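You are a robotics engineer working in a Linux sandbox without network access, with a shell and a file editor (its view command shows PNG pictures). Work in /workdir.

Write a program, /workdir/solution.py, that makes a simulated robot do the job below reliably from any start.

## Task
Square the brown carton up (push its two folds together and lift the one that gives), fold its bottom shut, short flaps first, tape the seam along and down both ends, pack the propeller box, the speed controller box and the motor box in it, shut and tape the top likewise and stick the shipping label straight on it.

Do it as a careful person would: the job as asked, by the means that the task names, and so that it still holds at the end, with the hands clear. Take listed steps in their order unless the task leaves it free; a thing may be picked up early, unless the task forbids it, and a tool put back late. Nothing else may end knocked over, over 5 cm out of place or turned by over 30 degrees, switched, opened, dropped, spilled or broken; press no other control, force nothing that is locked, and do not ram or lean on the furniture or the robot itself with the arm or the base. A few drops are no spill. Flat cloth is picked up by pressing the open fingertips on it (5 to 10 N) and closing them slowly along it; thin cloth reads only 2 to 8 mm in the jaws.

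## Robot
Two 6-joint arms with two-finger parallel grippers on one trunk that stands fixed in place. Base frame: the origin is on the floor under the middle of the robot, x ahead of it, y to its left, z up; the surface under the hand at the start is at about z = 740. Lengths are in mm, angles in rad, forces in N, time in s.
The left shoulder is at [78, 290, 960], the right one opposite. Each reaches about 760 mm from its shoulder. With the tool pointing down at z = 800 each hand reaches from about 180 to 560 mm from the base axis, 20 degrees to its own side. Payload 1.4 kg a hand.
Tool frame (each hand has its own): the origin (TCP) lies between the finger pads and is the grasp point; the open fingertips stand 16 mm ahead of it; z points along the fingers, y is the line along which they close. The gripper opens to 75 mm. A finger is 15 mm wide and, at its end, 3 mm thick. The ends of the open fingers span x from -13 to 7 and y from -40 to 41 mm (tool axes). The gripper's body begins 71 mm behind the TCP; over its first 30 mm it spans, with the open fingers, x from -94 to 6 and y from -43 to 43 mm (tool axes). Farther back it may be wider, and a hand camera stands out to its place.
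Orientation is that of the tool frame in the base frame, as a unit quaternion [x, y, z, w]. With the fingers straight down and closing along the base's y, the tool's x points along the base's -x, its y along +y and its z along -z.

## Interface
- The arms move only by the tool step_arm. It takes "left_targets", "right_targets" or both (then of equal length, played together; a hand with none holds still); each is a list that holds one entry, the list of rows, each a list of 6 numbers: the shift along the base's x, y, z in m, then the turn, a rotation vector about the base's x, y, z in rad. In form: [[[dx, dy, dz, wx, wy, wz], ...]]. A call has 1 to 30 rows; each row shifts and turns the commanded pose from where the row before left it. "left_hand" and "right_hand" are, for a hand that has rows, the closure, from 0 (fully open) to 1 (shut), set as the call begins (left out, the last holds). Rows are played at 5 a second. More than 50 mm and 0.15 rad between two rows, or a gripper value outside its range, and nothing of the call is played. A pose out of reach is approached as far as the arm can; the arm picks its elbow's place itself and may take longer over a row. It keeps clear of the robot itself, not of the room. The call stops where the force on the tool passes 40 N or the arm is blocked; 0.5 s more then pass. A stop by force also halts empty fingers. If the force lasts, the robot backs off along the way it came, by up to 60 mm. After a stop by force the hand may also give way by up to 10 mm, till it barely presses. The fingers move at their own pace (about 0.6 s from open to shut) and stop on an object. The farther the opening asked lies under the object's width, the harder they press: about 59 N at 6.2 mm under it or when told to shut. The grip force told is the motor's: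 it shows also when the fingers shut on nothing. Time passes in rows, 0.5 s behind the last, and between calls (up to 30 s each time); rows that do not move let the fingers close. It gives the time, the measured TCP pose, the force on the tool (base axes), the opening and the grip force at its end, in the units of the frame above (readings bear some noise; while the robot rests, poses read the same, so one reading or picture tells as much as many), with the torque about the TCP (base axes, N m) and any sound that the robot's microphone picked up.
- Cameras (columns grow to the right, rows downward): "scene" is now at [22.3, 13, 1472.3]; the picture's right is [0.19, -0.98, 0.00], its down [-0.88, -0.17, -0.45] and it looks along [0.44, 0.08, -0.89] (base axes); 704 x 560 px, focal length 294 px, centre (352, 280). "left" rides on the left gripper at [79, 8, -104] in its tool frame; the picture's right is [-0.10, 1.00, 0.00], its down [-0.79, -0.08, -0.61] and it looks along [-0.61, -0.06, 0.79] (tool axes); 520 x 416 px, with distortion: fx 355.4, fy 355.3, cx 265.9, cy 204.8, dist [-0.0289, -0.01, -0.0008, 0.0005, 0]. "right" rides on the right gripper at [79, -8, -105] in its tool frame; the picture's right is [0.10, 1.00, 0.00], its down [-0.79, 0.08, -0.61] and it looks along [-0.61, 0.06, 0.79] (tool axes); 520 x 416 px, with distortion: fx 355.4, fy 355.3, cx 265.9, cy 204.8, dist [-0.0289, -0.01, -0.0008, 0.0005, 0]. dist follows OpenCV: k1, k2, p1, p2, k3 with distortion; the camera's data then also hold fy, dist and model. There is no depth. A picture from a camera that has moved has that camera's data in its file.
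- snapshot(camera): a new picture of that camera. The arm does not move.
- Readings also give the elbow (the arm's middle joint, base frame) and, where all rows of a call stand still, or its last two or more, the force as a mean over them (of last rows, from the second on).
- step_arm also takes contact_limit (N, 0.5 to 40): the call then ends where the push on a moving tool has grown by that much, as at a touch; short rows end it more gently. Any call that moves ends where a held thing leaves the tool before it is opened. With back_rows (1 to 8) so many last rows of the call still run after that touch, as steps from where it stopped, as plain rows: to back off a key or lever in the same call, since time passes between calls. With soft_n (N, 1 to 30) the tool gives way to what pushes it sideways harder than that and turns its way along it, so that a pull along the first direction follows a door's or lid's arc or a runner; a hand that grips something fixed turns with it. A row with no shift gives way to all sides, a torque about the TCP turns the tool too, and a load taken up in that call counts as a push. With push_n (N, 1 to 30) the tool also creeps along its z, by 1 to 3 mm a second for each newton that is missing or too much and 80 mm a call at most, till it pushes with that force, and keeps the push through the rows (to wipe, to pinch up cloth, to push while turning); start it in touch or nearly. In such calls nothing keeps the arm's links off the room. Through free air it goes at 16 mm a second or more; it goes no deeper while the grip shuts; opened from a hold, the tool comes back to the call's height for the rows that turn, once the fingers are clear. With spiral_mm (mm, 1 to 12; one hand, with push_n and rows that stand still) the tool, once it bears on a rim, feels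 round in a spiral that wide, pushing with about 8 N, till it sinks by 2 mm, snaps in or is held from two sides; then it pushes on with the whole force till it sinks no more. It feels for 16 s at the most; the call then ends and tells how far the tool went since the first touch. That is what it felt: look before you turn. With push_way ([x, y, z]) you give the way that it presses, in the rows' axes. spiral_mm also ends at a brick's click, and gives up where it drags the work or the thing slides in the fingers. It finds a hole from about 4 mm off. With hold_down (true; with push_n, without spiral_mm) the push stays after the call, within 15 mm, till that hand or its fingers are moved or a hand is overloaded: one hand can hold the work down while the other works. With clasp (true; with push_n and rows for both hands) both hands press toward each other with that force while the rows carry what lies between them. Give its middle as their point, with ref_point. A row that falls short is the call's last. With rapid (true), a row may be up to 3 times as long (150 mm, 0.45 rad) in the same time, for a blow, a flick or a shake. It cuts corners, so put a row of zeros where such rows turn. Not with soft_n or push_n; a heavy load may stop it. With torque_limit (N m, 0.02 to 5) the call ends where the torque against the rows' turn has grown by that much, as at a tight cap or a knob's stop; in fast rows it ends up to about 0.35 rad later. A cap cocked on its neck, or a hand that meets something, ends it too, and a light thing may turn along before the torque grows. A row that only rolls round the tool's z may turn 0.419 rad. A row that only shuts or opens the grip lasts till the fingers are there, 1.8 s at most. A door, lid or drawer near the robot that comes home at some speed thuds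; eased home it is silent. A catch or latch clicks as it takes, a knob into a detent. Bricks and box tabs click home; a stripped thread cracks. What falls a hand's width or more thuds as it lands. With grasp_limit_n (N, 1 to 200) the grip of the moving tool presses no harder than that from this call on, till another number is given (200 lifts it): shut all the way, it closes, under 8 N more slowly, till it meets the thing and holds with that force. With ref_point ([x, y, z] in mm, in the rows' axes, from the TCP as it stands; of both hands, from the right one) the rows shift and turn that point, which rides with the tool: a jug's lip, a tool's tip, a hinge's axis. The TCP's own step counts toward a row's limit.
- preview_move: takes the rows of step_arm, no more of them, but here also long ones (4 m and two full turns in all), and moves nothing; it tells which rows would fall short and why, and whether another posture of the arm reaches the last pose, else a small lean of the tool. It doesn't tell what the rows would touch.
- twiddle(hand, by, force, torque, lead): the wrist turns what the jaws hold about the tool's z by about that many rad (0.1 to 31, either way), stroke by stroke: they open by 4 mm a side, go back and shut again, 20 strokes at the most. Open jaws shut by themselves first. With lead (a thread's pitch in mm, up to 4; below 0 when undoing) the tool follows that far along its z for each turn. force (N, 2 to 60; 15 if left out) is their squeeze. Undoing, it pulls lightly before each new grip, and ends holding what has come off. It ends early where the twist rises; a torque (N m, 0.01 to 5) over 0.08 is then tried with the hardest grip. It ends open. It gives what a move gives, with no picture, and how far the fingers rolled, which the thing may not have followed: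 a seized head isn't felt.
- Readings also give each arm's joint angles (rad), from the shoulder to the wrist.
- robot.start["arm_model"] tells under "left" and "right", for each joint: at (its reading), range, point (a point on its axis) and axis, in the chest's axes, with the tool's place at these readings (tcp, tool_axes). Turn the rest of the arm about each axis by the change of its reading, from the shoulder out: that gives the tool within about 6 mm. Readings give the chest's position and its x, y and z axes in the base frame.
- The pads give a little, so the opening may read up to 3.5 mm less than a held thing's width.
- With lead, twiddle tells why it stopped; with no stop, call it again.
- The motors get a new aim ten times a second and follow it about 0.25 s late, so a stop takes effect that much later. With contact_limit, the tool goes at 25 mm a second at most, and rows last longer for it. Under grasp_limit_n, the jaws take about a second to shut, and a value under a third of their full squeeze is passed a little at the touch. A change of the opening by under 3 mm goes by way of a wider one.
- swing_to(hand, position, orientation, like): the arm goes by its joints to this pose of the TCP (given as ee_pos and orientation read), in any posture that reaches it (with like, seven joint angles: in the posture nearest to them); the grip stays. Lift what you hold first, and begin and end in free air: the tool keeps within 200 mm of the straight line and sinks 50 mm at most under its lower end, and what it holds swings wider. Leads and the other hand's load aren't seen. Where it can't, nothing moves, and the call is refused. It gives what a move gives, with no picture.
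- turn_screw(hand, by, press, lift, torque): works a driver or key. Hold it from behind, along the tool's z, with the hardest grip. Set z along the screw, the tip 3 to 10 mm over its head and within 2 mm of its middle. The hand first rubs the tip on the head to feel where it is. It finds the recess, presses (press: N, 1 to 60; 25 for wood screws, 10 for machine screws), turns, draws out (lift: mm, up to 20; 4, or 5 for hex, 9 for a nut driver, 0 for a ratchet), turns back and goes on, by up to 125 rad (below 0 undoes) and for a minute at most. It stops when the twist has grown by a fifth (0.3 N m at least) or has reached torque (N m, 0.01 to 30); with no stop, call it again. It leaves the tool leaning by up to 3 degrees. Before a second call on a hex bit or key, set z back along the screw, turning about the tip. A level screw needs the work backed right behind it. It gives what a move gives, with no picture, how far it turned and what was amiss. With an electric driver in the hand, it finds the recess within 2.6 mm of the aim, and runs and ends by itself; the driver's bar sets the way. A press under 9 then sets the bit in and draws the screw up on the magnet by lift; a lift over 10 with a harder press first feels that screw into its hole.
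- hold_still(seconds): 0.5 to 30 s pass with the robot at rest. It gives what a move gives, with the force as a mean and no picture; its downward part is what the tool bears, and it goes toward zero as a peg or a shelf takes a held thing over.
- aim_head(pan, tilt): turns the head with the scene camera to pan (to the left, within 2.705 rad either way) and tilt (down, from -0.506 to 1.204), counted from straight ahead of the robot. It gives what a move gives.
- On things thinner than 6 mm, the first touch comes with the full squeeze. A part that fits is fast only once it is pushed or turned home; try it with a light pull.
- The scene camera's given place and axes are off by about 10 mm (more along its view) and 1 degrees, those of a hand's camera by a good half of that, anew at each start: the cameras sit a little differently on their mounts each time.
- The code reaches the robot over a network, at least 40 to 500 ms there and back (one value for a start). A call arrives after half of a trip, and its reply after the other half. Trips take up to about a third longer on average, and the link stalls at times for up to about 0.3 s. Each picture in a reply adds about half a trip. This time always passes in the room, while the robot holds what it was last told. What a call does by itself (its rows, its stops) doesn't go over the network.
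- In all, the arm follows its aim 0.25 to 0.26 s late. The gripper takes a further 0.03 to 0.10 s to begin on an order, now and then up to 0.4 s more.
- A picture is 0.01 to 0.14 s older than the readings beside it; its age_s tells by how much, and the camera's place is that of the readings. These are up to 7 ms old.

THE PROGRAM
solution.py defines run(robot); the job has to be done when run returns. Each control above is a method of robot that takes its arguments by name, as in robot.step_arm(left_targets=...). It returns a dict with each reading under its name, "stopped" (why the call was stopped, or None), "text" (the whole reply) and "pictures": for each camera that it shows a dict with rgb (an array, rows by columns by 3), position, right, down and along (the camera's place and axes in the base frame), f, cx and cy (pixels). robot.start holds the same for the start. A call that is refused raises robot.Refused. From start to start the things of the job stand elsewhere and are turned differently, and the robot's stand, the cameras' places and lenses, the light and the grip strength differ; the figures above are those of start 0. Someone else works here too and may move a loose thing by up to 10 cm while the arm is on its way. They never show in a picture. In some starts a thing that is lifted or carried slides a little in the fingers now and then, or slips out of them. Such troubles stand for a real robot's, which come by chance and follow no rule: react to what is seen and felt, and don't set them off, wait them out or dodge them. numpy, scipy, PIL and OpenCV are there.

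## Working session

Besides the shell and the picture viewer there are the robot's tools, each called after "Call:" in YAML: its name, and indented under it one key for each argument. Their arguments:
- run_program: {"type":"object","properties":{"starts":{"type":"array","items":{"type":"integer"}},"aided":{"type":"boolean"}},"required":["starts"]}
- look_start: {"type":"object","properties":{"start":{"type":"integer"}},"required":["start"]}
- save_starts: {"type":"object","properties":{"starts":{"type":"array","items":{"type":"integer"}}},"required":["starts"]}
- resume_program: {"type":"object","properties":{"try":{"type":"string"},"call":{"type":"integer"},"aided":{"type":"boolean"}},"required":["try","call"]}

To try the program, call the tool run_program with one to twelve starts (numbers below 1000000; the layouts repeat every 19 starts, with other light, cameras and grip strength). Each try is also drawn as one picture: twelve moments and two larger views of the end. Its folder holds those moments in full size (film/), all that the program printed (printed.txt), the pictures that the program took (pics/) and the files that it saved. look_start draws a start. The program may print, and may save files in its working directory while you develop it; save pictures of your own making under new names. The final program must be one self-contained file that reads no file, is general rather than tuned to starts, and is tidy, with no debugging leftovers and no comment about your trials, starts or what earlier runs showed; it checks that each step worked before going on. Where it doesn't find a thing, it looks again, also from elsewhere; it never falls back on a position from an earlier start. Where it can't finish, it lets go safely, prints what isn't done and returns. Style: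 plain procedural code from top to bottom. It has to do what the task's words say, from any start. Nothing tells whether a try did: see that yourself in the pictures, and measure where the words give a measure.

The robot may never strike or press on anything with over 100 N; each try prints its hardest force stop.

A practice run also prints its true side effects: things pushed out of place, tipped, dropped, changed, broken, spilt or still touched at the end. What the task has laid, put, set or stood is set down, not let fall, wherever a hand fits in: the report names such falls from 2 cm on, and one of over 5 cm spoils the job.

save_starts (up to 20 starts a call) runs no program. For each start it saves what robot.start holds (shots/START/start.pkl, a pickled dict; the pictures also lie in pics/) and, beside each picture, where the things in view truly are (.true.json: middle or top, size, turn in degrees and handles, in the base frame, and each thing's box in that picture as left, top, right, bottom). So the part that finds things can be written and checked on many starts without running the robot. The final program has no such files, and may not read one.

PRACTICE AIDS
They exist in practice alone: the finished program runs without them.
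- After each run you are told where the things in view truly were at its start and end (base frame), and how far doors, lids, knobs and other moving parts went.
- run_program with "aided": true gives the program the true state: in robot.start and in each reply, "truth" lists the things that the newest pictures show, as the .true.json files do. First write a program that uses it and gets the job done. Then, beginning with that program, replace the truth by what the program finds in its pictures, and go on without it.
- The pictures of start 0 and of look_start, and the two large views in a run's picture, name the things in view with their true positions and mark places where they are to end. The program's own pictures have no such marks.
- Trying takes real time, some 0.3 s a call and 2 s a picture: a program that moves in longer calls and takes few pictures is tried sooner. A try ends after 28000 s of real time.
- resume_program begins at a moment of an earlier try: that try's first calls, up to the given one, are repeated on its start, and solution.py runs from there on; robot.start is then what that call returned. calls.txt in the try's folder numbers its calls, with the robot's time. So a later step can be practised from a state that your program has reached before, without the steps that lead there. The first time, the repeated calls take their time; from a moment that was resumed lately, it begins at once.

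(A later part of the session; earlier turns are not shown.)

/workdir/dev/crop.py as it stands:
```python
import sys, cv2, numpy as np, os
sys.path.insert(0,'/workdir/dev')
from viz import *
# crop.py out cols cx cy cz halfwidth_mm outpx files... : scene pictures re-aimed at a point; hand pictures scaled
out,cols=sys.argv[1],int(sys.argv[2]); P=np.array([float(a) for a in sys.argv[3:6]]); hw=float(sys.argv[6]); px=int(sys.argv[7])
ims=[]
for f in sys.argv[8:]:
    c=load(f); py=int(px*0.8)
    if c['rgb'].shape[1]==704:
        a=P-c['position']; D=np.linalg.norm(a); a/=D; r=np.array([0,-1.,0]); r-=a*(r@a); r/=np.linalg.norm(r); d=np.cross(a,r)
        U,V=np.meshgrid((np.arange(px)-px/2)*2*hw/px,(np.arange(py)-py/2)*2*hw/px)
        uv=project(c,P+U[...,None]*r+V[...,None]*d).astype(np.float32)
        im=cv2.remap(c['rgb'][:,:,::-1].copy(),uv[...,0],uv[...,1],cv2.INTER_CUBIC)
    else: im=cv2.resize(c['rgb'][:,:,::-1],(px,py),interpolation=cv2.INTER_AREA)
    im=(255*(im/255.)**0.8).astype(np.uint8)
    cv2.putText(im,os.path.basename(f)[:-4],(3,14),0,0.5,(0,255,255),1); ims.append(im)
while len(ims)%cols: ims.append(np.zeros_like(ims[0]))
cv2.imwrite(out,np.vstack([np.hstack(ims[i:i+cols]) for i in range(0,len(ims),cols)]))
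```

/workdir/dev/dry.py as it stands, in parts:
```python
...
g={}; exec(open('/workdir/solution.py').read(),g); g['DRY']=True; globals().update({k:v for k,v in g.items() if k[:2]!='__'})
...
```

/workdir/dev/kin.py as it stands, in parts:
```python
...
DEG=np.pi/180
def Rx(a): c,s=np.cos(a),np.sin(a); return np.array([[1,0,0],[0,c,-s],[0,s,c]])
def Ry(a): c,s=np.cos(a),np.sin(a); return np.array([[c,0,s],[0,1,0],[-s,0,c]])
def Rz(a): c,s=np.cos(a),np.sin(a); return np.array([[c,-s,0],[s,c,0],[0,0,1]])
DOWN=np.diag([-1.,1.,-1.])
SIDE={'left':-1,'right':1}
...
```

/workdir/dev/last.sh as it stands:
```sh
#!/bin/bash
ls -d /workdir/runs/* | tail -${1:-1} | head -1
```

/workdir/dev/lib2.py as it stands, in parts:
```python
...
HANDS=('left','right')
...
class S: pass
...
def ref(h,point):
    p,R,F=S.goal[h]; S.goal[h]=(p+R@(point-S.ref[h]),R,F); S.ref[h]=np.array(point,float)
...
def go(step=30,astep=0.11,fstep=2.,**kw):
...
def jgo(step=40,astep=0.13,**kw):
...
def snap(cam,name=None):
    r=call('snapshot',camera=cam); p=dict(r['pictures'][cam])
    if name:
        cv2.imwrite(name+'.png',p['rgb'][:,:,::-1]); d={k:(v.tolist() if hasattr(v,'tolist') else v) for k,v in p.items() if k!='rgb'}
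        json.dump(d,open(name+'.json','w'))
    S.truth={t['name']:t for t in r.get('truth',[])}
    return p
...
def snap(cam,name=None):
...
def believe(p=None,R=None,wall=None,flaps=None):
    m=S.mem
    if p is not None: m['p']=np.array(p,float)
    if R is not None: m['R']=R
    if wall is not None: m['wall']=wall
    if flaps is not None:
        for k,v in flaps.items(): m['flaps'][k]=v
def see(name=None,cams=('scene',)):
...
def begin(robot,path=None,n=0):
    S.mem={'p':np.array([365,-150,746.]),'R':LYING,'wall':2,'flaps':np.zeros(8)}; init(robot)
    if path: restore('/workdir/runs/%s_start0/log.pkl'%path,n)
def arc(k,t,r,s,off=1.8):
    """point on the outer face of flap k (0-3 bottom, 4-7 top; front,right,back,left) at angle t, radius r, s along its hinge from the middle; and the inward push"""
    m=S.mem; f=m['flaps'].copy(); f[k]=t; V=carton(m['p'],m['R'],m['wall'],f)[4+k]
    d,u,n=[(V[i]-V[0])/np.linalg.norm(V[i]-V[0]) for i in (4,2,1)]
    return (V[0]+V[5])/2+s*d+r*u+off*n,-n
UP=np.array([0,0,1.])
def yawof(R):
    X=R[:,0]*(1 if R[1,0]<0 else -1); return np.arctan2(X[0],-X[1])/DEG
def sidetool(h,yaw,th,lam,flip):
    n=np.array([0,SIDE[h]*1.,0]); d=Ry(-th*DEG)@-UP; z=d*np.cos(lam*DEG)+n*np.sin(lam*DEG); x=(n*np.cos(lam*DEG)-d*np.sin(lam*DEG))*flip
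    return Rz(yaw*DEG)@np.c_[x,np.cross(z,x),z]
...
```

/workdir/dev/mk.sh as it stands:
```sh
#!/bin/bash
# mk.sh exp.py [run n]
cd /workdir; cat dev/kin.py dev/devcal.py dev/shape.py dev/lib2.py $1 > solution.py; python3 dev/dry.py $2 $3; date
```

Call:
resume_program:
  try: "025_start0"
  call: 55
  aided: true

```text
start 0: the program ran to its end; ended at 153 s after 20 calls; force stops 0; side effects: none; picture: runs/030_start0/film.png
truly, at the start (base frame, mm): brown carton middle [365.0, -80.0, 742.0], turned -90.0 degrees; propeller box middle [365.0, 155.0, 754.0], turned -93.0 degrees; brown carton inside top [323.0, -80.0, 813.0], turned -90.0 degrees; speed controller box middle [222.0, 278.0, 753.0], turned 2.0 degrees; motor box middle [237.0, 108.0, 761.0], turned -65.0 degrees; shipping label middle [468.0, 150.0, 815.0], turned -90.0 degrees; brown carton left bottom flap middle [285.0, -45.0, 748.0], turned to 0.0 degrees (shut 90.0, open 0.0); brown carton left wall middle [365.0, -45.0, 748.0], turned to 2.0 degrees (shut 90.0, open 0.0); brown carton front bottom flap middle [281.0, -80.0, 742.0], turned to 0.0 degrees (shut 90.0, open 0.0); brown carton left top flap middle [445.0, -45.0, 748.0], turned to 0.0 degrees (shut 90.0, open 0.0); brown carton front top flap middle [449.0, -80.0, 742.0], turned to 0.0 degrees (shut 90.0, open 0.0); brown carton back bottom flap middle [281.0, -220.0, 751.0], turned to 0.0 degrees (shut 90.0, open 0.0); brown carton back wall middle [365.0, -220.0, 751.0], turned to 178.0 degrees (shut 90.0, open 0.0); brown carton back top flap middle [449.0, -220.0, 751.0], turned to 0.0 degrees (shut 90.0, open 0.0); label feeder middle [501.0, 150.0, 777.0], turned -90.0 degrees; carton leaflet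 middle [699.0, -150.0, 873.0], turned -90.0 degrees
truly, at the end (base frame, mm): brown carton middle [369.0, -115.0, 859.0], turned -78.0 degrees; propeller box middle [365.0, 155.0, 754.0], turned -93.0 degrees; brown carton inside top [439.0, -100.0, 901.0], turned -78.0 degrees; speed controller box middle [222.0, 278.0, 753.0], turned 2.0 degrees; motor box middle [237.0, 108.0, 761.0], turned -65.0 degrees; shipping label middle [467.0, 151.0, 815.0], turned -91.0 degrees; brown carton left bottom flap middle [419.0, -7.0, 939.0], turned to 1.4 degrees (shut 90.0, open 0.0); brown carton left wall middle [419.0, -6.0, 859.0], turned to 81.5 degrees (shut 90.0, open 0.0); brown carton right bottom flap middle [462.0, -214.0, 939.0], turned to 1.4 degrees (shut 90.0, open 0.0); brown carton front bottom flap middle [369.0, -115.0, 943.0], turned to 0.0 degrees (shut 90.0, open 0.0); brown carton back bottom flap middle [512.0, -106.0, 943.0], turned to 0.0 degrees (shut 90.0, open 0.0); brown carton right wall middle [462.0, -215.0, 859.0], turned to 81.5 degrees (shut 90.0, open 0.0); brown carton left top flap middle [419.0, -6.0, 779.0], turned to 0.0 degrees (shut 90.0, open 0.0); brown carton back wall middle [512.0, -106.0, 859.0], turned to 98.5 degrees (shut 90.0, open 0.0); label feeder middle [500.0, 151.0, 777.0], turned -91.0 degrees; brown carton right top flap middle [462.0, -215.0, 779.0], turned to -0.0 degrees (shut 90.0, open 0.0)
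truly, parts that move: brown carton left bottom flap turns from 90 (shut) to 0 (open) degrees: 0 at the start, 0 to 3 on the way, 1.4 at the end; brown carton left wall turns from 90 (shut) to 0 (open) degrees: 2 at the start, 2 to 87.4 on the way, 81.5 at the end; brown carton front bottom flap turns from 90 (shut) to 0 (open) degrees: 0 at the start, 0 to 0 on the way, 0 at the end; brown carton left top flap turns from 90 (shut) to 0 (open) degrees: 0 at the start, 0 to 0 on the way, 0 at the end; brown carton front top flap turns from 90 (shut) to 0 (open) degrees: 0 at the start, 0 to 8.5 on the way, 1.4 at the end; brown carton back bottom flap turns from 90 (shut) to 0 (open) degrees: 0 at the start, 0 to 0 on the way, 0 at the end; brown carton back wall turns from 90 (shut) to 0 (open) degrees: 178 at the start, 92.6 to 178 on the way, 98.5 at the end; brown carton back top flap turns from 90 (shut) to 0 (open) degrees: 0 at the start, 0 to 0 on the way, 0 at the end
```

```bash
cd /workdir; d=$(dev/last.sh); cut -c1-130 $d/out.txt | tail -n +7
```

```text
  3   112  r [ 421. -286.  824.] e [-6.3 -0.2 -7.6] [ 4.4  7.4 -3.4] push [1.1 0.7 0.1] w52 
   !! unreachable right -0.11 [ -23.1   22.9  147.8  -19.2   23.8 -124.4]
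  4   114  l [419. -57. 824.] e [ 2.  -0.4  5.1] [-0.6 -0.5  0.3] push [-0.  -1.1 -0.3] w53 
  4   114  r [ 421. -274.  824.] e [-5.5  0.9 -4.5] [ 2.3  3.4 -1.1] push [ 2.3  2.2 -0.8] w52 
   !! unreachable right -0.04 [ -21.2   22.7  149.7  -24.4   24.4 -120.4]
  5   116  l [419. -57. 824.] e [ 2.7 -1.1  6.7] [-0.8 -0.7  0.5] push [ 0.1 -5.  -0.4] w52 
  5   116  r [ 421. -274.  824.] e [-5.3  0.5 -5.4] [ 1.7  3.  -1.1] push [ 1.5  6.  -0.4] w52 
    C: [ 420.7 -167.   813.6] yaw 0.1 up [-0.1  0.  89.9] wall 86.8 flaps 0 4 0 3 0? -0 0 0 res 0.8
      tips [-41.7  11.6   3. ] [ 9.4 -9.4 -1. ] [-17.1 -21.9  -1.6] [27.1 11.5 -2.4]
   !! unreachable right -0.04 [ -20.6   19.   148.3  -17.5   25.1 -120.1]
    C: [ 414.8 -146.1  890.9] yaw 3.8 up [  4.3 -23.7  65.8] wall 82.5 flaps 0? 4 0 2 0 -0 0 0 res 0.6
      tips [-38.7  16.9  -0.5] [  9.5 -10.7  -0.9] [-18.  -21.4  -1.4] [26.6 11.5 -1.9]
    C: [ 413.6 -128.7  902.4] yaw 4.0 up [  0.5 -49.1  40.9] wall 84.7 flaps 0? 4 0 1 0 -0 0 0 res 0.6
      tips [-33.4  20.8  -0.9] [ 12.9 -10.1  -1. ] [-18.6 -21.8  -1.9] [26.  11.1 -2.1]
    C: [ 414.5 -111.6  873.6] yaw 3.6 up [ -0.1 -73.4  16.6] wall 84.8 flaps 0? 2 0 1 4 -0 0 0 res 0.6
      tips [-31.2  24.6  -0.5] [ 12.3 -10.1  -0.4] [-19.4 -19.4  -1.8] [25.1 13.7 -2.4]
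 14   143  l [420.  -1. 860.] e [-1.3 -2.7  2.9] [-0.9 -0.8 -0.8] push [ 0.  -4.2 -1.1] w53 
 14   143  r [ 420. -219.  860.] e [2.5 0.9 4.8] [ 1.1 -0.4 -0.8] push [-0.7  6.  -3.3] w52 
    C: [ 416.  -111.8  869.8] yaw 4.0 up [  0.  -76.5  13.5] wall 84.3 flaps 0? 2 0 1 8 -0 0 0 res 0.7
 16   146  l [420.  -1. 860.] e [1.4 0.5 1.2] [-0.3 -1.1 -0.4] push [-0.4  0.  -0. ] w53 
 16   146  r [ 420. -219.  860.] e [ 0.2 -2.5 -0.9] [-0.2  0.1 -0.3] push [-0.2  1.1 -0.7] w52 
 17   148  l [420.  14. 860.] e [-3.   0.6 -2.6] [ 0.5  0.4 -0.4] push [0.6 0.2 0.7] w53 
 17   148  r [ 420. -234.  860.] e [-0.1 -2.1  1.1] [-0.   0.1  0.3] push [ 0.3  0.9 -1. ] w52 
    C: [ 440.5 -110.5  859. ] yaw 11.8 up [  0. -90.   0.] wall 81.5 flaps 0 1 0? 1 1 -0 0? 0 res 0.2
 19   152  l [400.  60. 980.] e [ 0.9 -0.4  1. ] [-0.  -0.1  0.3] push [ 0.2 -0.1 -0.2] w53 
 19   152  r [ 440. -380.  980.] e [ 0.5 -1.7  1. ] [-0.2 -0.2  0.1] push [ 0.5  0.5 -0.7] w52 
    C: [ 440.5 -110.5  859. ] yaw 11.8 up [ -0. -90.   0.] wall 81.5 flaps 0 1 0 1 1? -0 0? 0 res 0.2
```

```bash
cd /workdir
ls runs | tail -3; tail -3 runs/030_start0/calls.txt; sed -n '/^UP=/,$p' dev/lib2.py
```

```text
028_start0
029_start0
030_start0
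73 148.0 s snapshot
74 152.2 s step_arm
75 152.6 s snapshot
UP=np.array([0,0,1.])
def yawof(R):
    X=R[:,0]*(1 if R[1,0]<0 else -1); return np.arctan2(X[0],-X[1])/DEG
def sidetool(h,yaw,th,lam,flip):
    n=np.array([0,SIDE[h]*1.,0]); d=Ry(-th*DEG)@-UP; z=d*np.cos(lam*DEG)+n*np.sin(lam*DEG); x=(n*np.cos(lam*DEG)-d*np.sin(lam*DEG))*flip
    return Rz(yaw*DEG)@np.c_[x,np.cross(z,x),z]
def turn(c1,yaw1,off,lift,F=6,name='t'):
    """quarter turn about +y; off: grip point from the middle (x ahead, z up) before the turn"""
    m=S.mem; c0,R0=m['p'].copy(),m['R']; y0=yawof(R0); ref('left',np.array([-8,0,16.])); ref('right',np.array([-8,0,16.])); c1=np.array(c1,float)
    def body(t,dz=0):
        u=np.clip(t/90,0,1); yaw=y0+(yaw1-y0)*u*u; c=c0+(c1-c0)*u; c[2]=np.interp(t,[0,10,30,50,75,90],[c0[2],*lift,c1[2]])+dz
        return c,yaw,Rz(yaw*DEG)@Ry(t*DEG)
    def pose(h,t,out=0,f=0,dz=0,fz=0):
        c,yaw,Q=body(t,dz); n=Q[:,1]*SIDE[h]
        R=sidetool(h,yaw,56-t*.85,50,-1) if h=='right' else sidetool(h,yaw,67-t,50,-1)
        return c+Q@[off[0],0,off[1]]-(108.6+out)*n,R,f*n+fz*UP
    def both(*a,**k): return {h:pose(h,*a,**k) for h in HANDS}
    def bel(t): c,yaw,Q=body(t); believe(p=c,R=Q@Rz(-y0*DEG)@R0)
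    jgo(**both(0,45,dz=70),left_hand=.3,right_hand=.3); go(**both(0,12),step=20,still=2)
    go(**both(0,0,1),step=4,still=2); go(**both(0,0,F),still=2); see(name+'0'); tips()
    for a,b in ((0,30),(30,60),(60,90)):
        bel(b); go(**{h:[pose(h,t,0,F,dz=8*(t>0),fz=.4) for t in range(a+10,b+1,10)] for h in HANDS},step=12,astep=.06,jstep=.03,still=1,quiet=True); see(name+str(b)); tips()
    go(**both(90,0,F,fz=-1),step=4,still=2); see(); go(**both(90,0,0)); go(**both(90,15),step=6); see(name+'e')

def tips():
    m=S.mem; o=[]
    for h in HANDS:
        p,R=where(h); V=carton(m['p'],m['R'],m['wall'])[3 if h=='left' else 1]; d,u,n=[(V[i]-V[0])/np.linalg.norm(V[i]-V[0]) for i in (4,2,1)]; c=(V[1]+V[7])/2
        for s in (1,-1): o.append(np.array([d,u,n])@(p+R[:,1]*s*(S.r[h+'_width']/2+1.5)-c))
    log('      tips',*o)
```

View /workdir/runs/030_start0/c.png

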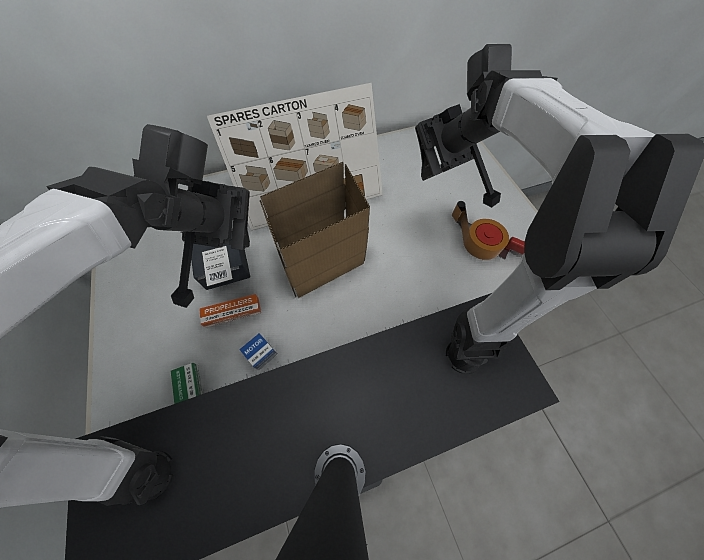

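```bash
cd /workdir; cat >> dev/lib2.py <<'E'
MID=np.array([-.5,0,16.])
def onflap(k,t,r,s,R,f=0,back=0,w=0):
    p,n=arc(k,t,r,s); return p-n*(7.5*abs(R[:,0]@n)+(3+w/2)*abs(R[:,1]@n)+back),R,f*n
def endtool(h,yaw,lam,pitch,flip=-1):
    """leans outward by lam over the end of the carton; flip -1: camera outward"""
    return sidetool(h,yaw,pitch,lam,flip)
E
cat > dev/e16.py <<'E'
def run(robot):
    begin(robot,'030',20); m=S.mem; yaw=yawof(m['R'])-5; K={'left':3,'right':1}
    for h in HANDS: ref(h,MID)
    R={'left':endtool('left',yaw,28,8),'right':endtool('right',yaw,22,12)}
    def at(t,f=1,back=0,r=58): return {h:onflap(K[h],t,r,0,R[h],f*min(3,.3+2.2*t/90),back) for h in HANDS}
    def path(ts,**k): P=[at(t,**k) for t in ts]; believe(flaps={1:ts[-1],3:ts[-1]}); return {h:[p[h] for p in P] for h in HANDS}
    jgo(**{h:(g[0]+40*UP,g[1]) for h,g in at(0,0,25).items()},left_hand=1,right_hand=1); go(**at(0,0,12))
    for a,b in ((0,30),(30,60),(60,90),(90,120),(120,138)):
        go(**path(np.linspace(a,b,4)),step=6,still=2); see('f%d'%b)
    snap('left','l'); snap('right','r')
    go(**path(np.linspace(138,70,6),f=0),step=10,still=2); see('b')
E
dev/mk.sh dev/e16.py 030 20
```

```text
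call 4 {'arms': 17}
call 5 {'arms': 2}
call 6 {'arms': 2, ('l', 'front bottom flap'): (3, 'rail')}
call 7 {'arms': 8, ('l', 'front bottom flap'): (1, 'rail')}
call 10 {'arms': 3}
time 23
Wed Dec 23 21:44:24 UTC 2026
```

```bash
cd /workdir; sed -i "s/yaw,28,8/yaw,33,3/; s/yaw,22,12/yaw,30,6/; s/r=58/r=55/" dev/e16.py; dev/mk.sh dev/e16.py 030 20
```

```text
time 23
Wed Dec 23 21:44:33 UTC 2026
```

Call:
resume_program:
  try: "030_start0"
  call: 75
  aided: true

```text
start 0: the program ran to its end; ended at 182 s after 16 calls; force stops 0; side effects: none; picture: runs/031_start0/film.png
truly, at the start (base frame, mm): brown carton middle [365.0, -80.0, 742.0], turned -90.0 degrees; propeller box middle [365.0, 155.0, 754.0], turned -93.0 degrees; brown carton inside top [323.0, -80.0, 813.0], turned -90.0 degrees; speed controller box middle [222.0, 278.0, 753.0], turned 2.0 degrees; motor box middle [237.0, 108.0, 761.0], turned -65.0 degrees; shipping label middle [468.0, 150.0, 815.0], turned -90.0 degrees; brown carton left bottom flap middle [285.0, -45.0, 748.0], turned to 0.0 degrees (shut 90.0, open 0.0); brown carton left wall middle [365.0, -45.0, 748.0], turned to 2.0 degrees (shut 90.0, open 0.0); brown carton front bottom flap middle [281.0, -80.0, 742.0], turned to 0.0 degrees (shut 90.0, open 0.0); brown carton left top flap middle [445.0, -45.0, 748.0], turned to 0.0 degrees (shut 90.0, open 0.0); brown carton front top flap middle [449.0, -80.0, 742.0], turned to 0.0 degrees (shut 90.0, open 0.0); brown carton back bottom flap middle [281.0, -220.0, 751.0], turned to 0.0 degrees (shut 90.0, open 0.0); brown carton back wall middle [365.0, -220.0, 751.0], turned to 178.0 degrees (shut 90.0, open 0.0); brown carton back top flap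 middle [449.0, -220.0, 751.0], turned to 0.0 degrees (shut 90.0, open 0.0); label feeder middle [501.0, 150.0, 777.0], turned -90.0 degrees; carton leaflet middle [699.0, -150.0, 873.0], turned -90.0 degrees
truly, at the end (base frame, mm): brown carton middle [373.0, -132.0, 859.0], turned -77.0 degrees; propeller box middle [365.0, 155.0, 754.0], turned -93.0 degrees; brown carton inside top [443.0, -115.0, 901.0], turned -77.0 degrees; speed controller box middle [222.0, 278.0, 753.0], turned 2.0 degrees; motor box middle [237.0, 108.0, 761.0], turned -65.0 degrees; shipping label middle [467.0, 151.0, 815.0], turned -91.0 degrees; brown carton left bottom flap middle [426.0, -49.0, 909.0], turned to 81.4 degrees (shut 90.0, open 0.0); brown carton right bottom flap middle [461.0, -188.0, 909.0], turned to 81.4 degrees (shut 90.0, open 0.0); brown carton left wall middle [420.0, -14.0, 859.0], turned to 87.2 degrees (shut 90.0, open 0.0); brown carton right wall middle [467.0, -223.0, 859.0], turned to 87.2 degrees (shut 90.0, open 0.0); brown carton back bottom flap middle [515.0, -106.0, 943.0], turned to -1.4 degrees (shut 90.0, open 0.0); brown carton front bottom flap middle [372.0, -132.0, 943.0], turned to -1.4 degrees (shut 90.0, open 0.0); brown carton back wall middle [514.0, -106.0, 859.0], turned to 92.8 degrees (shut 90.0, open 0.0); brown carton left top flap middle [420.0, -14.0, 779.0], turned to 0.0 degrees (shut 90.0, open 0.0); brown carton front top flap middle [374.0, -131.0, 775.0], turned to 2.4 degrees (shut 90.0, open 0.0); brown carton back top flap middle [513.0, -106.0, 775.0], turned to 2.1 degrees (shut 90.0, open 0.0)
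truly, parts that move: brown carton left bottom flap turns from 90 (shut) to 0 (open) degrees: 0 at the start, 0 to 143.1 on the way, 81.4 at the end; brown carton left wall turns from 90 (shut) to 0 (open) degrees: 2 at the start, 2 to 87.4 on the way, 87.2 at the end; brown carton front bottom flap turns from 90 (shut) to 0 (open) degrees: 0 at the start, -9.6 to 0 on the way, -1.4 at the end; brown carton left top flap turns from 90 (shut) to 0 (open) degrees: 0 at the start, 0 to 0 on the way, 0 at the end; brown carton front top flap turns from 90 (shut) to 0 (open) degrees: 0 at the start, 0 to 3 on the way, 2.4 at the end; brown carton back bottom flap turns from 90 (shut) to 0 (open) degrees: 0 at the start, -9 to 0 on the way, -1.4 at the end; brown carton back wall turns from 90 (shut) to 0 (open) degrees: 178 at the start, 92.6 to 178 on the way, 92.8 at the end; brown carton back top flap turns from 90 (shut) to 0 (open) degrees: 0 at the start, 0 to 6.1 on the way, 2.1 at the end
```

```bash
cd /workdir; d=$(dev/last.sh); cut -c1-130 $d/out.txt; python3 dev/crop.py /tmp/m.png 3 440 -110 900 200 400 $d/f30.png $d/f60.png $d/f90.png $d/f120.png $d/f138.png $d/b.png
```

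```text
  1   157  l [417.  27. 998.] e [-1.7 -1.2  0.7] [ 0.3  0.1 -0.5] push [0.6 0.3 0.3] w0 
  1   157  r [ 464. -248.  998.] e [-1.3 -1.2 -0. ] [ 0.2  0.7 -0. ] push [ 0.6  0.7 -1. ] w0 
  2   158  l [418.  14. 958.] e [ 0.5  0.9 -2.5] [ 0.3  0.6 -0. ] push [ 0.1 -0.5  0.1] w0 
  2   158  r [ 463. -236.  958.] e [-1.1 -1.5 -4.9] [ 0.2  0.9 -0.1] push [0.  0.7 0.3] w0 
  3   161  l [420. -29. 953.] e [ 2.8 15.5 -2.6] [2.8 0.5 1.9] push [ 0.1 -4.1 -1.5] w0 
  3   161  r [ 461. -192.  953.] e [  3.7 -16.7  -4.2] [-2.3  0.1 -1.7] push [-0.3  4.9 -1.6] w0 
    C: [ 439.4 -111.7  859. ] yaw 12.3 up [ -0.  -89.9   0.1] wall 81.5 flaps 0 12 0 14 1? -0 0 0 res 0.5
  5   165  l [420. -54. 933.] e [ 4.1 18.8  6.2] [ 2.7 -0.   2.3] push [ 0.7 -5.6 -5.3] w0 
  5   165  r [ 459. -170.  932.] e [  4.6 -24.1   1.6] [-3.7 -0.8 -2.3] push [ 0.1  6.4 -4.7] w0 
    C: [ 439.3 -112.   859. ] yaw 13.0 up [  0. -90.   0.] wall 80.8 flaps -5 36 -4 42 1? -0 1 0 res 0.6
  7   168  l [419. -63. 909.] e [10.8 19.4 19.2] [ 1.7 -1.7  3. ] push [ 0.8 -6.3 -9.6] w0 
  7   168  r [ 459. -161.  909.] e [  9.1 -21.5  13.4] [-2.8 -2.2 -2.4] push [ 1.2  5.9 -9.6] w0 
    C: [ 444.8 -111.1  858.9] yaw 12.9 up [ -0.  -89.9  -0.1] wall 81.5 flaps -10 57 -9 58 1? -0 5 0 res 0.7
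  9   172  l [425. -59. 883.] e [11.5  2.3  6. ] [-0.  -2.1  0.4] push [-1.   0.2 -3.8] w0 
  9   172  r [ 464. -163.  883.] e [  0.2 -10.8  -4.6] [-1.6  0.1 -0.4] push [-0.2  0.8 -2.8] w0 
    C: [ 446.7 -118.   859. ] yaw 12.9 up [  0. -90.  -0.] wall 87.2 flaps -1 125 -1 118 1? -0 6 0 res 0.5
 11   175  l [431. -57. 868.] e [ 0.5  2.9 -3.4] [ 0.8  0.2 -0.3] push [-0.4  1.7 -1.5] w0 
 11   175  r [ 463. -179.  868.] e [-0.3 -3.7 -2. ] [-0.8  0.   0.3] push [ 0.3 -1.6 -1.5] w0 
    C: [ 446.5 -118.   859. ] yaw 12.8 up [ -0.  -89.9   0. ] wall 87.2 flaps -1 141 -1 143 3 -0 6? 0 res 0.5
 15   181  l [432. -64. 925.] e [-0.1 -0.8 -4.8] [ 0.1  0.8 -0. ] push [-0.1  0.1  0.9] w0 
 15   181  r [ 461. -172.  925.] e [-3.7  0.8 -2.9] [0.6 1.2 0.5] push [ 0.5  0.3 -0.4] w0 
    C: [ 443.5 -118.7  859.1] yaw 12.8 up [ -0. -90.   0.] wall 87.2 flaps -1 81 -1 82 2 -0 6? 0 res 0.7
```

View /tmp/m.png

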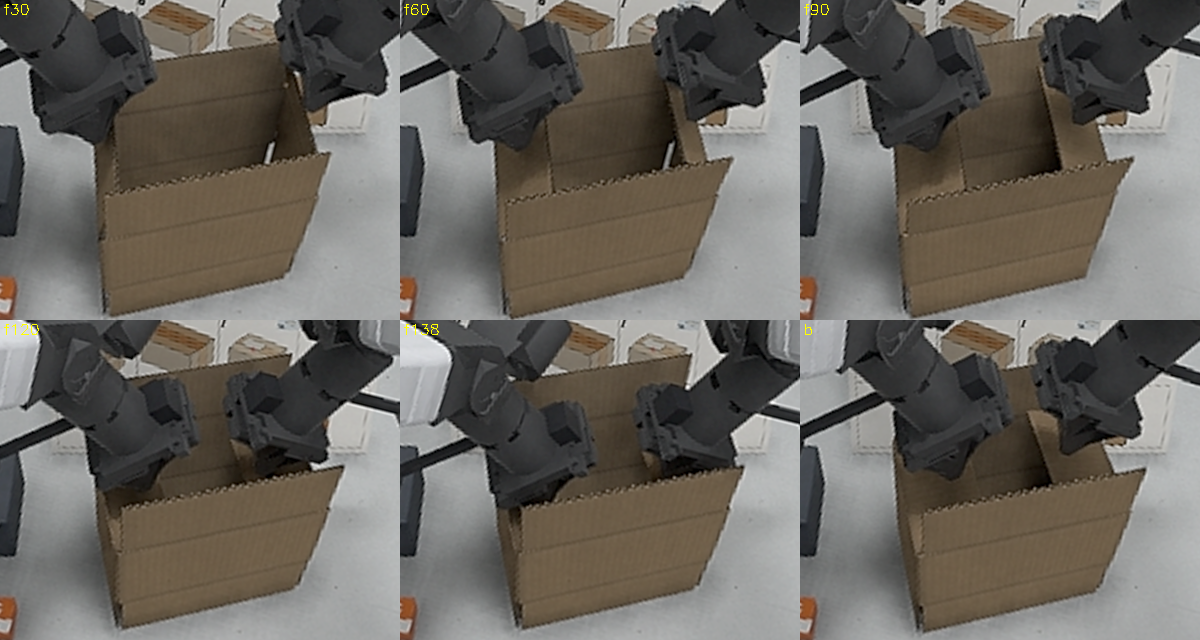

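```bash
cd /workdir
cat >> dev/lib2.py <<'E'
def tool(yaw,pitch,lat=0,roll=0): return Rz(yaw*DEG)@Ry(-pitch*DEG)@Rx(lat*DEG)@Rz(roll*DEG)@DOWN
E
cat > dev/e17.py <<'E'
def run(robot):
    begin(robot,'031',16); m=S.mem; yaw=yawof(m['R']); K={'left':0,'right':2}; X=m['R'][:,0]
    R={'left':tool(yaw,22,-33),'right':tool(yaw,8,30)}
    def at(t,f=0,back=0,r=60):
        o=np.interp(t,[20,70],[0,10]); return {h:onflap(K[h],t,r,-o,R[h],f,back) for h in HANDS}
    go(**{h:(S.goal[h][0]+[0,-25*SIDE[h],75],) for h in HANDS},step=15)
    jgo(**{h:(g[0]+50*UP,g[1]) for h,g in at(0,0,22).items()}); go(**at(0,0,12),step=12); go(**at(0,.5),step=5); see()
    f=2; t=0
    for i in range(22):
        t=min(t+10,88); believe(flaps={0:t,2:t}); go(**at(t,f),step=6,still=2); see('f%d'%i); a=(m['flaps'][0]+m['flaps'][2])/2
        if a>85: break
        if a<t-4: f=min(f+2,16); t=max(a,t-10)
        if a>t+5: f=4; t=a
    go(**at(90,4),step=6,still=2); see('g'); snap('left','l')
E
dev/mk.sh dev/e17.py 031 16
```

```text
call 3 {('r', 'back bottom flap'): (1, 'fin-1')}
call 4 {('r', 'back bottom flap'): (2, 'fin-1')}
ROW TOO LONG
call 14 {('l', 'left bottom flap'): (2, 'fin+1'), ('r', 'right bottom flap'): (2, 'fin-1')}
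   !! unreachable right -2.76 [12.7 59.6 13.8 96.8 60.  -0.8] |   2     6  l [ 345. -138. 1017.] e [ 0.7 -0.   5.2] [-0.9 -0
   !! unreachable right -2.49 [12.7 60.4 13.8 96.  60.  -0.8] |   3     9  l [ 355. -135.  967.] e [ -0.6   0.2 -12.5] [ 0.7
   !! unreachable right -1.32 [12.7 63.4 13.8 93.  60.  -0.8] |   4    11  l [ 367. -133.  967.] e [ 3.   0.6 -4. ] [ 0.6  0
   !! unreachable right -0.85 [12.7 62.7 13.8 93.9 60.  -0.8] |   5    13  l [ 377. -130.  968.] e [11.8  5.2 -4.6] [ 1.2 -0
   !! unreachable right -0.47 [12.7 62.2 13.8 94.5 60.  -0.8] |   6    15  l [ 388. -128.  966.] e [10.5  6.3 -7.2] [ 1.6 -0
   !! unreachable right -0.12 [12.6 61.9 13.8 94.9 60.1 -0.9] |   7    17  l [ 398. -124.  963.] e [12.4  3.3 -6.3] [ 0.9 -1
time 29
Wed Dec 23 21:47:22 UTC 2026
```

```bash
cd /workdir; sed -i "s/tool(yaw,8,30)/tool(yaw,29,30)/; s/R\[h\],f,back)/R[h],f,back+(h=='right')*12*np.tan(max(0,29-t)*DEG))/; s/g\[0\]+50\*UP/g[0]+35*UP/; s/at(0,0,22)/at(0,0,16)/; s/at(0,0,12)/at(0,0,10)/" dev/e17.py;  dev/mk.sh dev/e17.py 031 16
```

```text
call 13 {('r', 'right bottom flap'): (2, 'fin-1')}
call 14 {('l', 'left bottom flap'): (2, 'fin+1'), ('r', 'right bottom flap'): (1, 'fin-1')}
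time 28
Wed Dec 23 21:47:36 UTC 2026
```

Call:
resume_program:
  try: "031_start0"
  call: 91
  aided: true

```text
start 0: the program ran to its end; ended at 250 s after 52 calls; force stops 0; side effects: spares carton front bottom is still touched; spares carton back bottom is still touched; picture: runs/032_start0/film.png
truly, at the start (base frame, mm): brown carton middle [365.0, -80.0, 742.0], turned -90.0 degrees; propeller box middle [365.0, 155.0, 754.0], turned -93.0 degrees; brown carton inside top [323.0, -80.0, 813.0], turned -90.0 degrees; speed controller box middle [222.0, 278.0, 753.0], turned 2.0 degrees; motor box middle [237.0, 108.0, 761.0], turned -65.0 degrees; shipping label middle [468.0, 150.0, 815.0], turned -90.0 degrees; brown carton left bottom flap middle [285.0, -45.0, 748.0], turned to 0.0 degrees (shut 90.0, open 0.0); brown carton left wall middle [365.0, -45.0, 748.0], turned to 2.0 degrees (shut 90.0, open 0.0); brown carton front bottom flap middle [281.0, -80.0, 742.0], turned to 0.0 degrees (shut 90.0, open 0.0); brown carton left top flap middle [445.0, -45.0, 748.0], turned to 0.0 degrees (shut 90.0, open 0.0); brown carton front top flap middle [449.0, -80.0, 742.0], turned to 0.0 degrees (shut 90.0, open 0.0); brown carton back bottom flap middle [281.0, -220.0, 751.0], turned to 0.0 degrees (shut 90.0, open 0.0); brown carton back wall middle [365.0, -220.0, 751.0], turned to 178.0 degrees (shut 90.0, open 0.0); brown carton back top flap middle [449.0, -220.0, 751.0], turned to 0.0 degrees (shut 90.0, open 0.0); label feeder middle [501.0, 150.0, 777.0], turned -90.0 degrees; carton leaflet middle [699.0, -150.0, 873.0], turned -90.0 degrees
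truly, at the end (base frame, mm): brown carton middle [372.0, -119.0, 859.0], turned -91.0 degrees; propeller box middle [365.0, 155.0, 754.0], turned -93.0 degrees; brown carton inside top [443.0, -120.0, 901.0], turned -91.0 degrees; speed controller box middle [222.0, 278.0, 753.0], turned 2.0 degrees; motor box middle [237.0, 108.0, 761.0], turned -65.0 degrees; shipping label middle [467.0, 151.0, 815.0], turned -91.0 degrees; brown carton front bottom flap middle [407.0, -120.0, 911.0], turned to 83.4 degrees (shut 90.0, open 0.0); brown carton right bottom flap middle [442.0, -191.0, 904.0], turned to 89.3 degrees (shut 90.0, open 0.0); brown carton back bottom flap middle [500.0, -120.0, 939.0], turned to 25.0 degrees (shut 90.0, open 0.0); brown carton left bottom flap middle [445.0, -49.0, 904.0], turned to 89.2 degrees (shut 90.0, open 0.0); brown carton back wall middle [515.0, -120.0, 859.0], turned to 89.6 degrees (shut 90.0, open 0.0); brown carton left wall middle [445.0, -13.0, 859.0], turned to 90.4 degrees (shut 90.0, open 0.0); brown carton front top flap middle [371.0, -119.0, 775.0], turned to -0.6 degrees (shut 90.0, open 0.0); carton leaflet middle [699.0, -150.0, 873.0], turned -90.0 degrees; label feeder middle [500.0, 151.0, 777.0], turned -91.0 degrees
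truly, parts that move: brown carton left bottom flap turns from 90 (shut) to 0 (open) degrees: 0 at the start, 0 to 143.1 on the way, 89.2 at the end; brown carton left wall turns from 90 (shut) to 0 (open) degrees: 2 at the start, 2 to 90.6 on the way, 90.4 at the end; brown carton front bottom flap turns from 90 (shut) to 0 (open) degrees: 0 at the start, -9.6 to 83.4 on the way, 83.4 at the end; brown carton left top flap turns from 90 (shut) to 0 (open) degrees: 0 at the start, 0 to 0 on the way, 0 at the end; brown carton front top flap turns from 90 (shut) to 0 (open) degrees: 0 at the start, -0.6 to 8.7 on the way, -0.6 at the end; brown carton back bottom flap turns from 90 (shut) to 0 (open) degrees: 0 at the start, -9 to 30.6 on the way, 25 at the end; brown carton back wall turns from 90 (shut) to 0 (open) degrees: 178 at the start, 89.4 to 178 on the way, 89.6 at the end; brown carton back top flap turns from 90 (shut) to 0 (open) degrees: 0 at the start, 0 to 6.1 on the way, 2 at the end
```

```bash
cd /workdir; d=$(dev/last.sh); cut -c1-130 $d/out.txt | tail -n +7; python3 dev/crop.py /tmp/m.png 3 440 -110 900 200 400 $d/f0.png $d/f3.png $d/f6.png $d/f8.png $d/g.png
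```

```text
  4   192  l [ 367. -133.  967.] e [-1.9 -3.8  3.8] [-0.7 -0.1 -1. ] push [ 1.   0.1 -0.7] w0 
  4   192  r [ 533. -102.  967.] e [ 0.2 -1.3 -5.5] [ 0.4  1.1 -0.2] push [-0.3  0.7 -0.3] w0 
    C: [ 443.6 -118.9  859.1] yaw 13.0 up [  0. -90.  -0.] wall 87.4 flaps 1 81 0 81 2 -0 6? 0 res 0.6
  6   194  l [ 375. -132.  968.] e [-6.  -3.5  2.5] [-0.3  0.3 -1.6] push [ 3.   0.5 -0.9] w0 
  6   194  r [ 517. -105.  969.] e [ 2.2 -0.6 -6.5] [ 0.5  0.3 -0.1] push [-2.7 -0.2 -0.3] w0 
    C: [ 440.  -119.3  859.2] yaw 10.8 up [ -0. -90.   0.] wall 89.1 flaps 7 81 8 81 1 -0 6? 0 res 0.6
  8   197  l [ 382. -129.  966.] e [-11.9  -5.3   2.8] [-0.4  1.1 -2.1] push [ 4.   0.5 -1.4] w0 
  8   197  r [ 501. -109.  967.] e [ 9.   1.1 -3. ] [ 0.9 -1.2 -0.1] push [-3.5 -0.4 -0.9] w0 
    C: [ 437.5 -120.   860.3] yaw 10.7 up [  0.  -88.9   1.1] wall 89.4 flaps 12 81 12 81 1 -0 6? 0 res 0.6
 10   199  l [ 379. -130.  966.] e [-8.7 -5.   3.4] [-0.6  0.9 -2.1] push [ 5.4  0.3 -2.5] w0 
 10   199  r [ 494. -110.  969.] e [ 7.4 -0.4 -5.5] [ 0.4 -0.6 -0.3] push [-5.2 -0.7 -1.1] w0 
    C: [ 433.9 -121.6  860.2] yaw 8.5 up [  0. -89.   1.] wall 90.6 flaps 16 81 16 81 2 -0 6? 0 res 0.5
 12   202  l [ 380. -129.  965.] e [-7.  -4.4  0.9] [-0.3  0.5 -1.6] push [ 6.5  1.4 -2.5] w0 
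 12   202  r [ 487. -114.  968.] e [ 5.8 -0.2 -6. ] [ 0.2 -0.4 -0.2] push [-6.8 -1.  -1.9] w0 
    C: [ 431.7 -122.7  860.4] yaw 8.5 up [  0.  -88.8   1.2] wall 89.9 flaps 21 82 22 82 3 -0 6? 0 res 0.6
 14   204  l [ 383. -128.  963.] e [-9.6 -5.4  1.5] [-0.1  0.4 -1.9] push [ 8.5  1.9 -3.9] w0 
 14   204  r [ 478. -118.  965.] e [11.4  2.2 -3.9] [ 0.4 -2.3  0.5] push [-9.3 -2.3 -3. ] w0 
    C: [ 430.  -123.5  860.2] yaw 8.1 up [ -0.  -88.8   1.2] wall 89.9 flaps 24 82 24 82 5 -0 6? 0 res 0.6
 16   207  l [ 384. -127.  961.] e [-6.  -3.5 -2.8] [ 0.1  0.4 -1.6] push [ 8.9  2.2 -4.6] w0 
 16   207  r [ 474. -120.  964.] e [ 8.8  2.4 -7.5] [ 0.3 -1.5  1. ] push [-10.4  -2.6  -3.8] w0 
    C: [ 441.3 -118.6  858.9] yaw 0.9 up [  0.  -89.9  -0.1] wall 90.5 flaps 45 87 26 87 1 -0 6? 0 res 0.6
 18   210  l [ 407. -115.  954.] e [12.1  0.8 -9.1] [ 1. -2.  1.] push [ 4.   2.7 -3.3] w0 
 18   210  r [ 478. -122.  956.] e [-35.1  -3.4 -26.6] [-1.   9.5  1.4] push [-3.8  0.6 -3.9] w0 
    C: [ 441.5 -119.5  859. ] yaw -0.8 up [  0.  -89.9   0. ] wall 90.1 flaps 58 88 25 87 1 -0 6? 0 res 0.5
 20   212  l [ 416. -112.  946.] e [ 6.6 -0.4 -6. ] [ 0.9 -1.3  0.3] push [ 4.1  1.8 -5.5] w0 
 20   212  r [ 469. -127.  949.] e [-23.7  -0.9 -22.7] [-0.6  6.6  1.4] push [-4.3 -0.3 -4.8] w0 
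    C: [ 440.5 -119.5  859. ] yaw -0.8 up [  0.  -89.9  -0. ] wall 90.1 flaps 62 88 25 88 2 -0 6? 0 res 0.6
 22   215  l [ 415. -112.  946.] e [ 6.5 -0.4 -6.9] [ 0.9 -1.1  0.1] push [ 5.3  1.6 -7.1] w0 
 22   215  r [ 469. -127.  949.] e [-22.4   0.6 -22.7] [-0.5  6.2  1.7] push [-5.9 -1.  -5.7] w0 
    C: [ 440.4 -119.5  859.1] yaw -0.8 up [  0.  -89.9   0. ] wall 90.1 flaps 62 88 25 88 2 -0 6? 0 res 0.6
 24   217  l [ 415. -112.  946.] e [ 6.5 -1.  -8.1] [ 0.8 -1.  -0. ] push [ 6.2  1.9 -8.4] w0 
 24   217  r [ 468. -127.  949.] e [-22.5   1.1 -22.7] [-0.6  5.9  2. ] push [-7.3 -1.5 -6.8] w0 
    C: [ 440.6 -119.5  858.9] yaw -0.8 up [ -0.  -89.9  -0.1] wall 90.2 flaps 63 88 25 88 2 -0 6? 0 res 0.6
 26   220  l [ 415. -113.  946.] e [ 6.8 -0.4 -8.9] [ 0.8 -0.9  0. ] push [  7.2   1.8 -10.1] w0 
 26   220  r [ 469. -127.  949.] e [-22.4   1.1 -22.4] [-0.6  5.6  2.2] push [-8.8 -1.5 -8.3] w0 
    C: [ 440.4 -119.5  858.9] yaw -0.8 up [ -0.  -89.9   0.1] wall 90.2 flaps 63 88 25 88 2 -0 6? 0 res 0.6
 28   222  l [ 415. -113.  946.] e [ 6.4 -1.1 -8.9] [ 0.8 -0.9 -0.1] push [ 7.3  1.9 -9.9] w0 
 28   222  r [ 468. -127.  949.] e [-21.9   0.8 -23. ] [-0.7  5.5  2.2] push [-8.9 -1.6 -8.1] w0 
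    C: [ 440.4 -119.5  858.9] yaw -0.8 up [ -0.  -89.9   0.1] wall 90.3 flaps 63 88 25 88 2 -0 6? 0 res 0.6
 30   224  l [ 415. -113.  946.] e [ 6.4 -1.  -8.9] [ 0.8 -0.9 -0.1] push [  7.3   1.9 -10. ] w0 
 30   224  r [ 468. -126.  949.] e [-21.9   0.5 -23.1] [-0.7  5.5  2.1] push [-8.9 -1.5 -8.1] w0 
    C: [ 440.3 -119.5  858.9] yaw -0.8 up [ -0.  -89.9   0.1] wall 90.3 flaps 63 88 25 88 2 -0 6? 0 res 0.6
 32   226  l [ 414. -113.  946.] e [ 6.8 -0.8 -9. ] [ 0.8 -1.  -0. ] push [ 7.3  1.9 -9.9] w0 
 32   226  r [ 468. -126.  949.] e [-22.1   1.2 -23.2] [-0.8  5.4  2.3] push [-8.9 -1.9 -7.7] w0 
    C: [ 440.3 -119.5  859. ] yaw -0.8 up [ -0.  -89.9   0.1] wall 90.3 flaps 64 88 25 88 2 -0 6? 0 res 0.6
 34   229  l [ 414. -113.  946.] e [ 6.9 -0.8 -9.1] [ 0.8 -1.  -0. ] push [ 7.3  1.9 -9.9] w0 
 34   229  r [ 468. -126.  949.] e [-21.8   0.9 -23.5] [-0.9  5.4  2.3] push [-8.9 -1.9 -7.6] w0 
    C: [ 440.3 -119.6  859. ] yaw -0.8 up [ -0.1 -89.9   0.1] wall 90.3 flaps 64 88 25 88 2 -0 6? 0 res 0.6
 36   231  l [ 414. -113.  946.] e [ 6.9 -0.6 -9.1] [ 0.8 -1.  -0. ] push [ 7.2  1.9 -9.9] w0 
 36   231  r [ 468. -127.  949.] e [-21.6   0.8 -22.9] [-1.   5.3  2.2] push [-8.9 -1.9 -7.6] w0 
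    C: [ 440.3 -119.6  859. ] yaw -0.8 up [ -0.1 -89.9   0.1] wall 90.3 flaps 64 88 24 88 2 -0 6? 0 res 0.6
 38   233  l [ 414. -113.  946.] e [ 6.9 -0.6 -9.1] [ 0.8 -1.  -0. ] push [ 7.2  1.9 -9.9] w0 
 38   233  r [ 468. -127.  949.] e [-21.6   0.8 -22.9] [-1.   5.3  2.2] push [-8.9 -1.9 -7.6] w0 
    C: [ 440.2 -119.6  859. ] yaw -0.9 up [ -0.1 -89.9   0.1] wall 90.3 flaps 64 88 24 88 2 -0 6? 0 res 0.6
 40   236  l [ 414. -113.  946.] e [ 6.9 -0.7 -9.1] [ 0.8 -1.  -0. ] push [ 7.2  1.9 -9.9] w0 
 40   236  r [ 468. -127.  949.] e [-21.6   0.7 -23. ] [-1.   5.3  2.2] push [-8.9 -1.9 -7.5] w0 
    C: [ 440.2 -119.7  859. ] yaw -0.9 up [ -0.1 -89.9   0.1] wall 90.3 flaps 64 88 24 88 2 -0 6? 0 res 0.7
 42   238  l [ 414. -113.  946.] e [ 6.9 -0.6 -9.1] [ 0.8 -1.  -0. ] push [ 7.2  1.9 -9.9] w0 
 42   238  r [ 468. -127.  949.] e [-22.1   0.6 -23.6] [-1.   5.4  2.2] push [-8.9 -1.9 -7.4] w0 
    C: [ 440.1 -119.9  859. ] yaw -0.8 up [ -0.  -89.9   0.1] wall 90.3 flaps 64 88 24 88 2 -0 6? 0 res 0.7
 44   240  l [ 414. -113.  946.] e [ 7.1 -0.4 -9.6] [ 0.9 -1.  -0. ] push [ 7.2  1.9 -9.9] w0 
 44   240  r [ 468. -127.  949.] e [-22.2   1.2 -23.8] [-1.1  5.4  2.3] push [-9.  -2.4 -6.8] w0 
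    C: [ 439.9 -119.9  859. ] yaw -0.9 up [ -0. -90.   0.] wall 90.3 flaps 64 88 24 88 2 -0 6? 0 res 0.7
 46   242  l [ 414. -113.  946.] e [ 7.1 -0.4 -9.7] [ 0.9 -1.  -0. ] push [ 7.1  1.9 -9.9] w0 
 46   242  r [ 468. -127.  949.] e [-21.2   0.5 -22.9] [-1.1  5.1  2.3] push [-9.  -2.  -7.3] w0 
    C: [ 439.8 -119.9  859. ] yaw -1.0 up [ -0.  -89.9   0.1] wall 90.4 flaps 64 88 24 88 2 -0 6? 0 res 0.6
 48   245  l [ 414. -113.  946.] e [ 7.3 -0.3 -9.6] [ 0.9 -1.  -0. ] push [ 7.1  1.8 -9.9] w0 
 48   245  r [ 468. -127.  949.] e [-21.5   0.3 -23.5] [-1.2  5.1  2.3] push [-9.  -1.9 -7.2] w0 
    C: [ 439.8 -119.9  859.1] yaw -1.0 up [ -0.  -89.9   0.1] wall 90.4 flaps 64 88 24 88 2 -0 6? 0 res 0.6
 50   248  l [ 428. -110.  913.] e [ 3.9 -3.6  7.8] [-1.2 -1.  -0.5] push [ 0.  -0.5 -5.3] w0 
 50   248  r [ 451. -130.  914.] e [-0.2  0.7  1.7] [-0.1 -1.2  1.6] push [ 0.  -0.2 -4.1] w0 
    C: [ 443.4 -119.8  859. ] yaw -0.8 up [ -0. -90.  -0.] wall 90.4 flaps 83 89 25 89 -1 -0 6? 0 res 0.6
```

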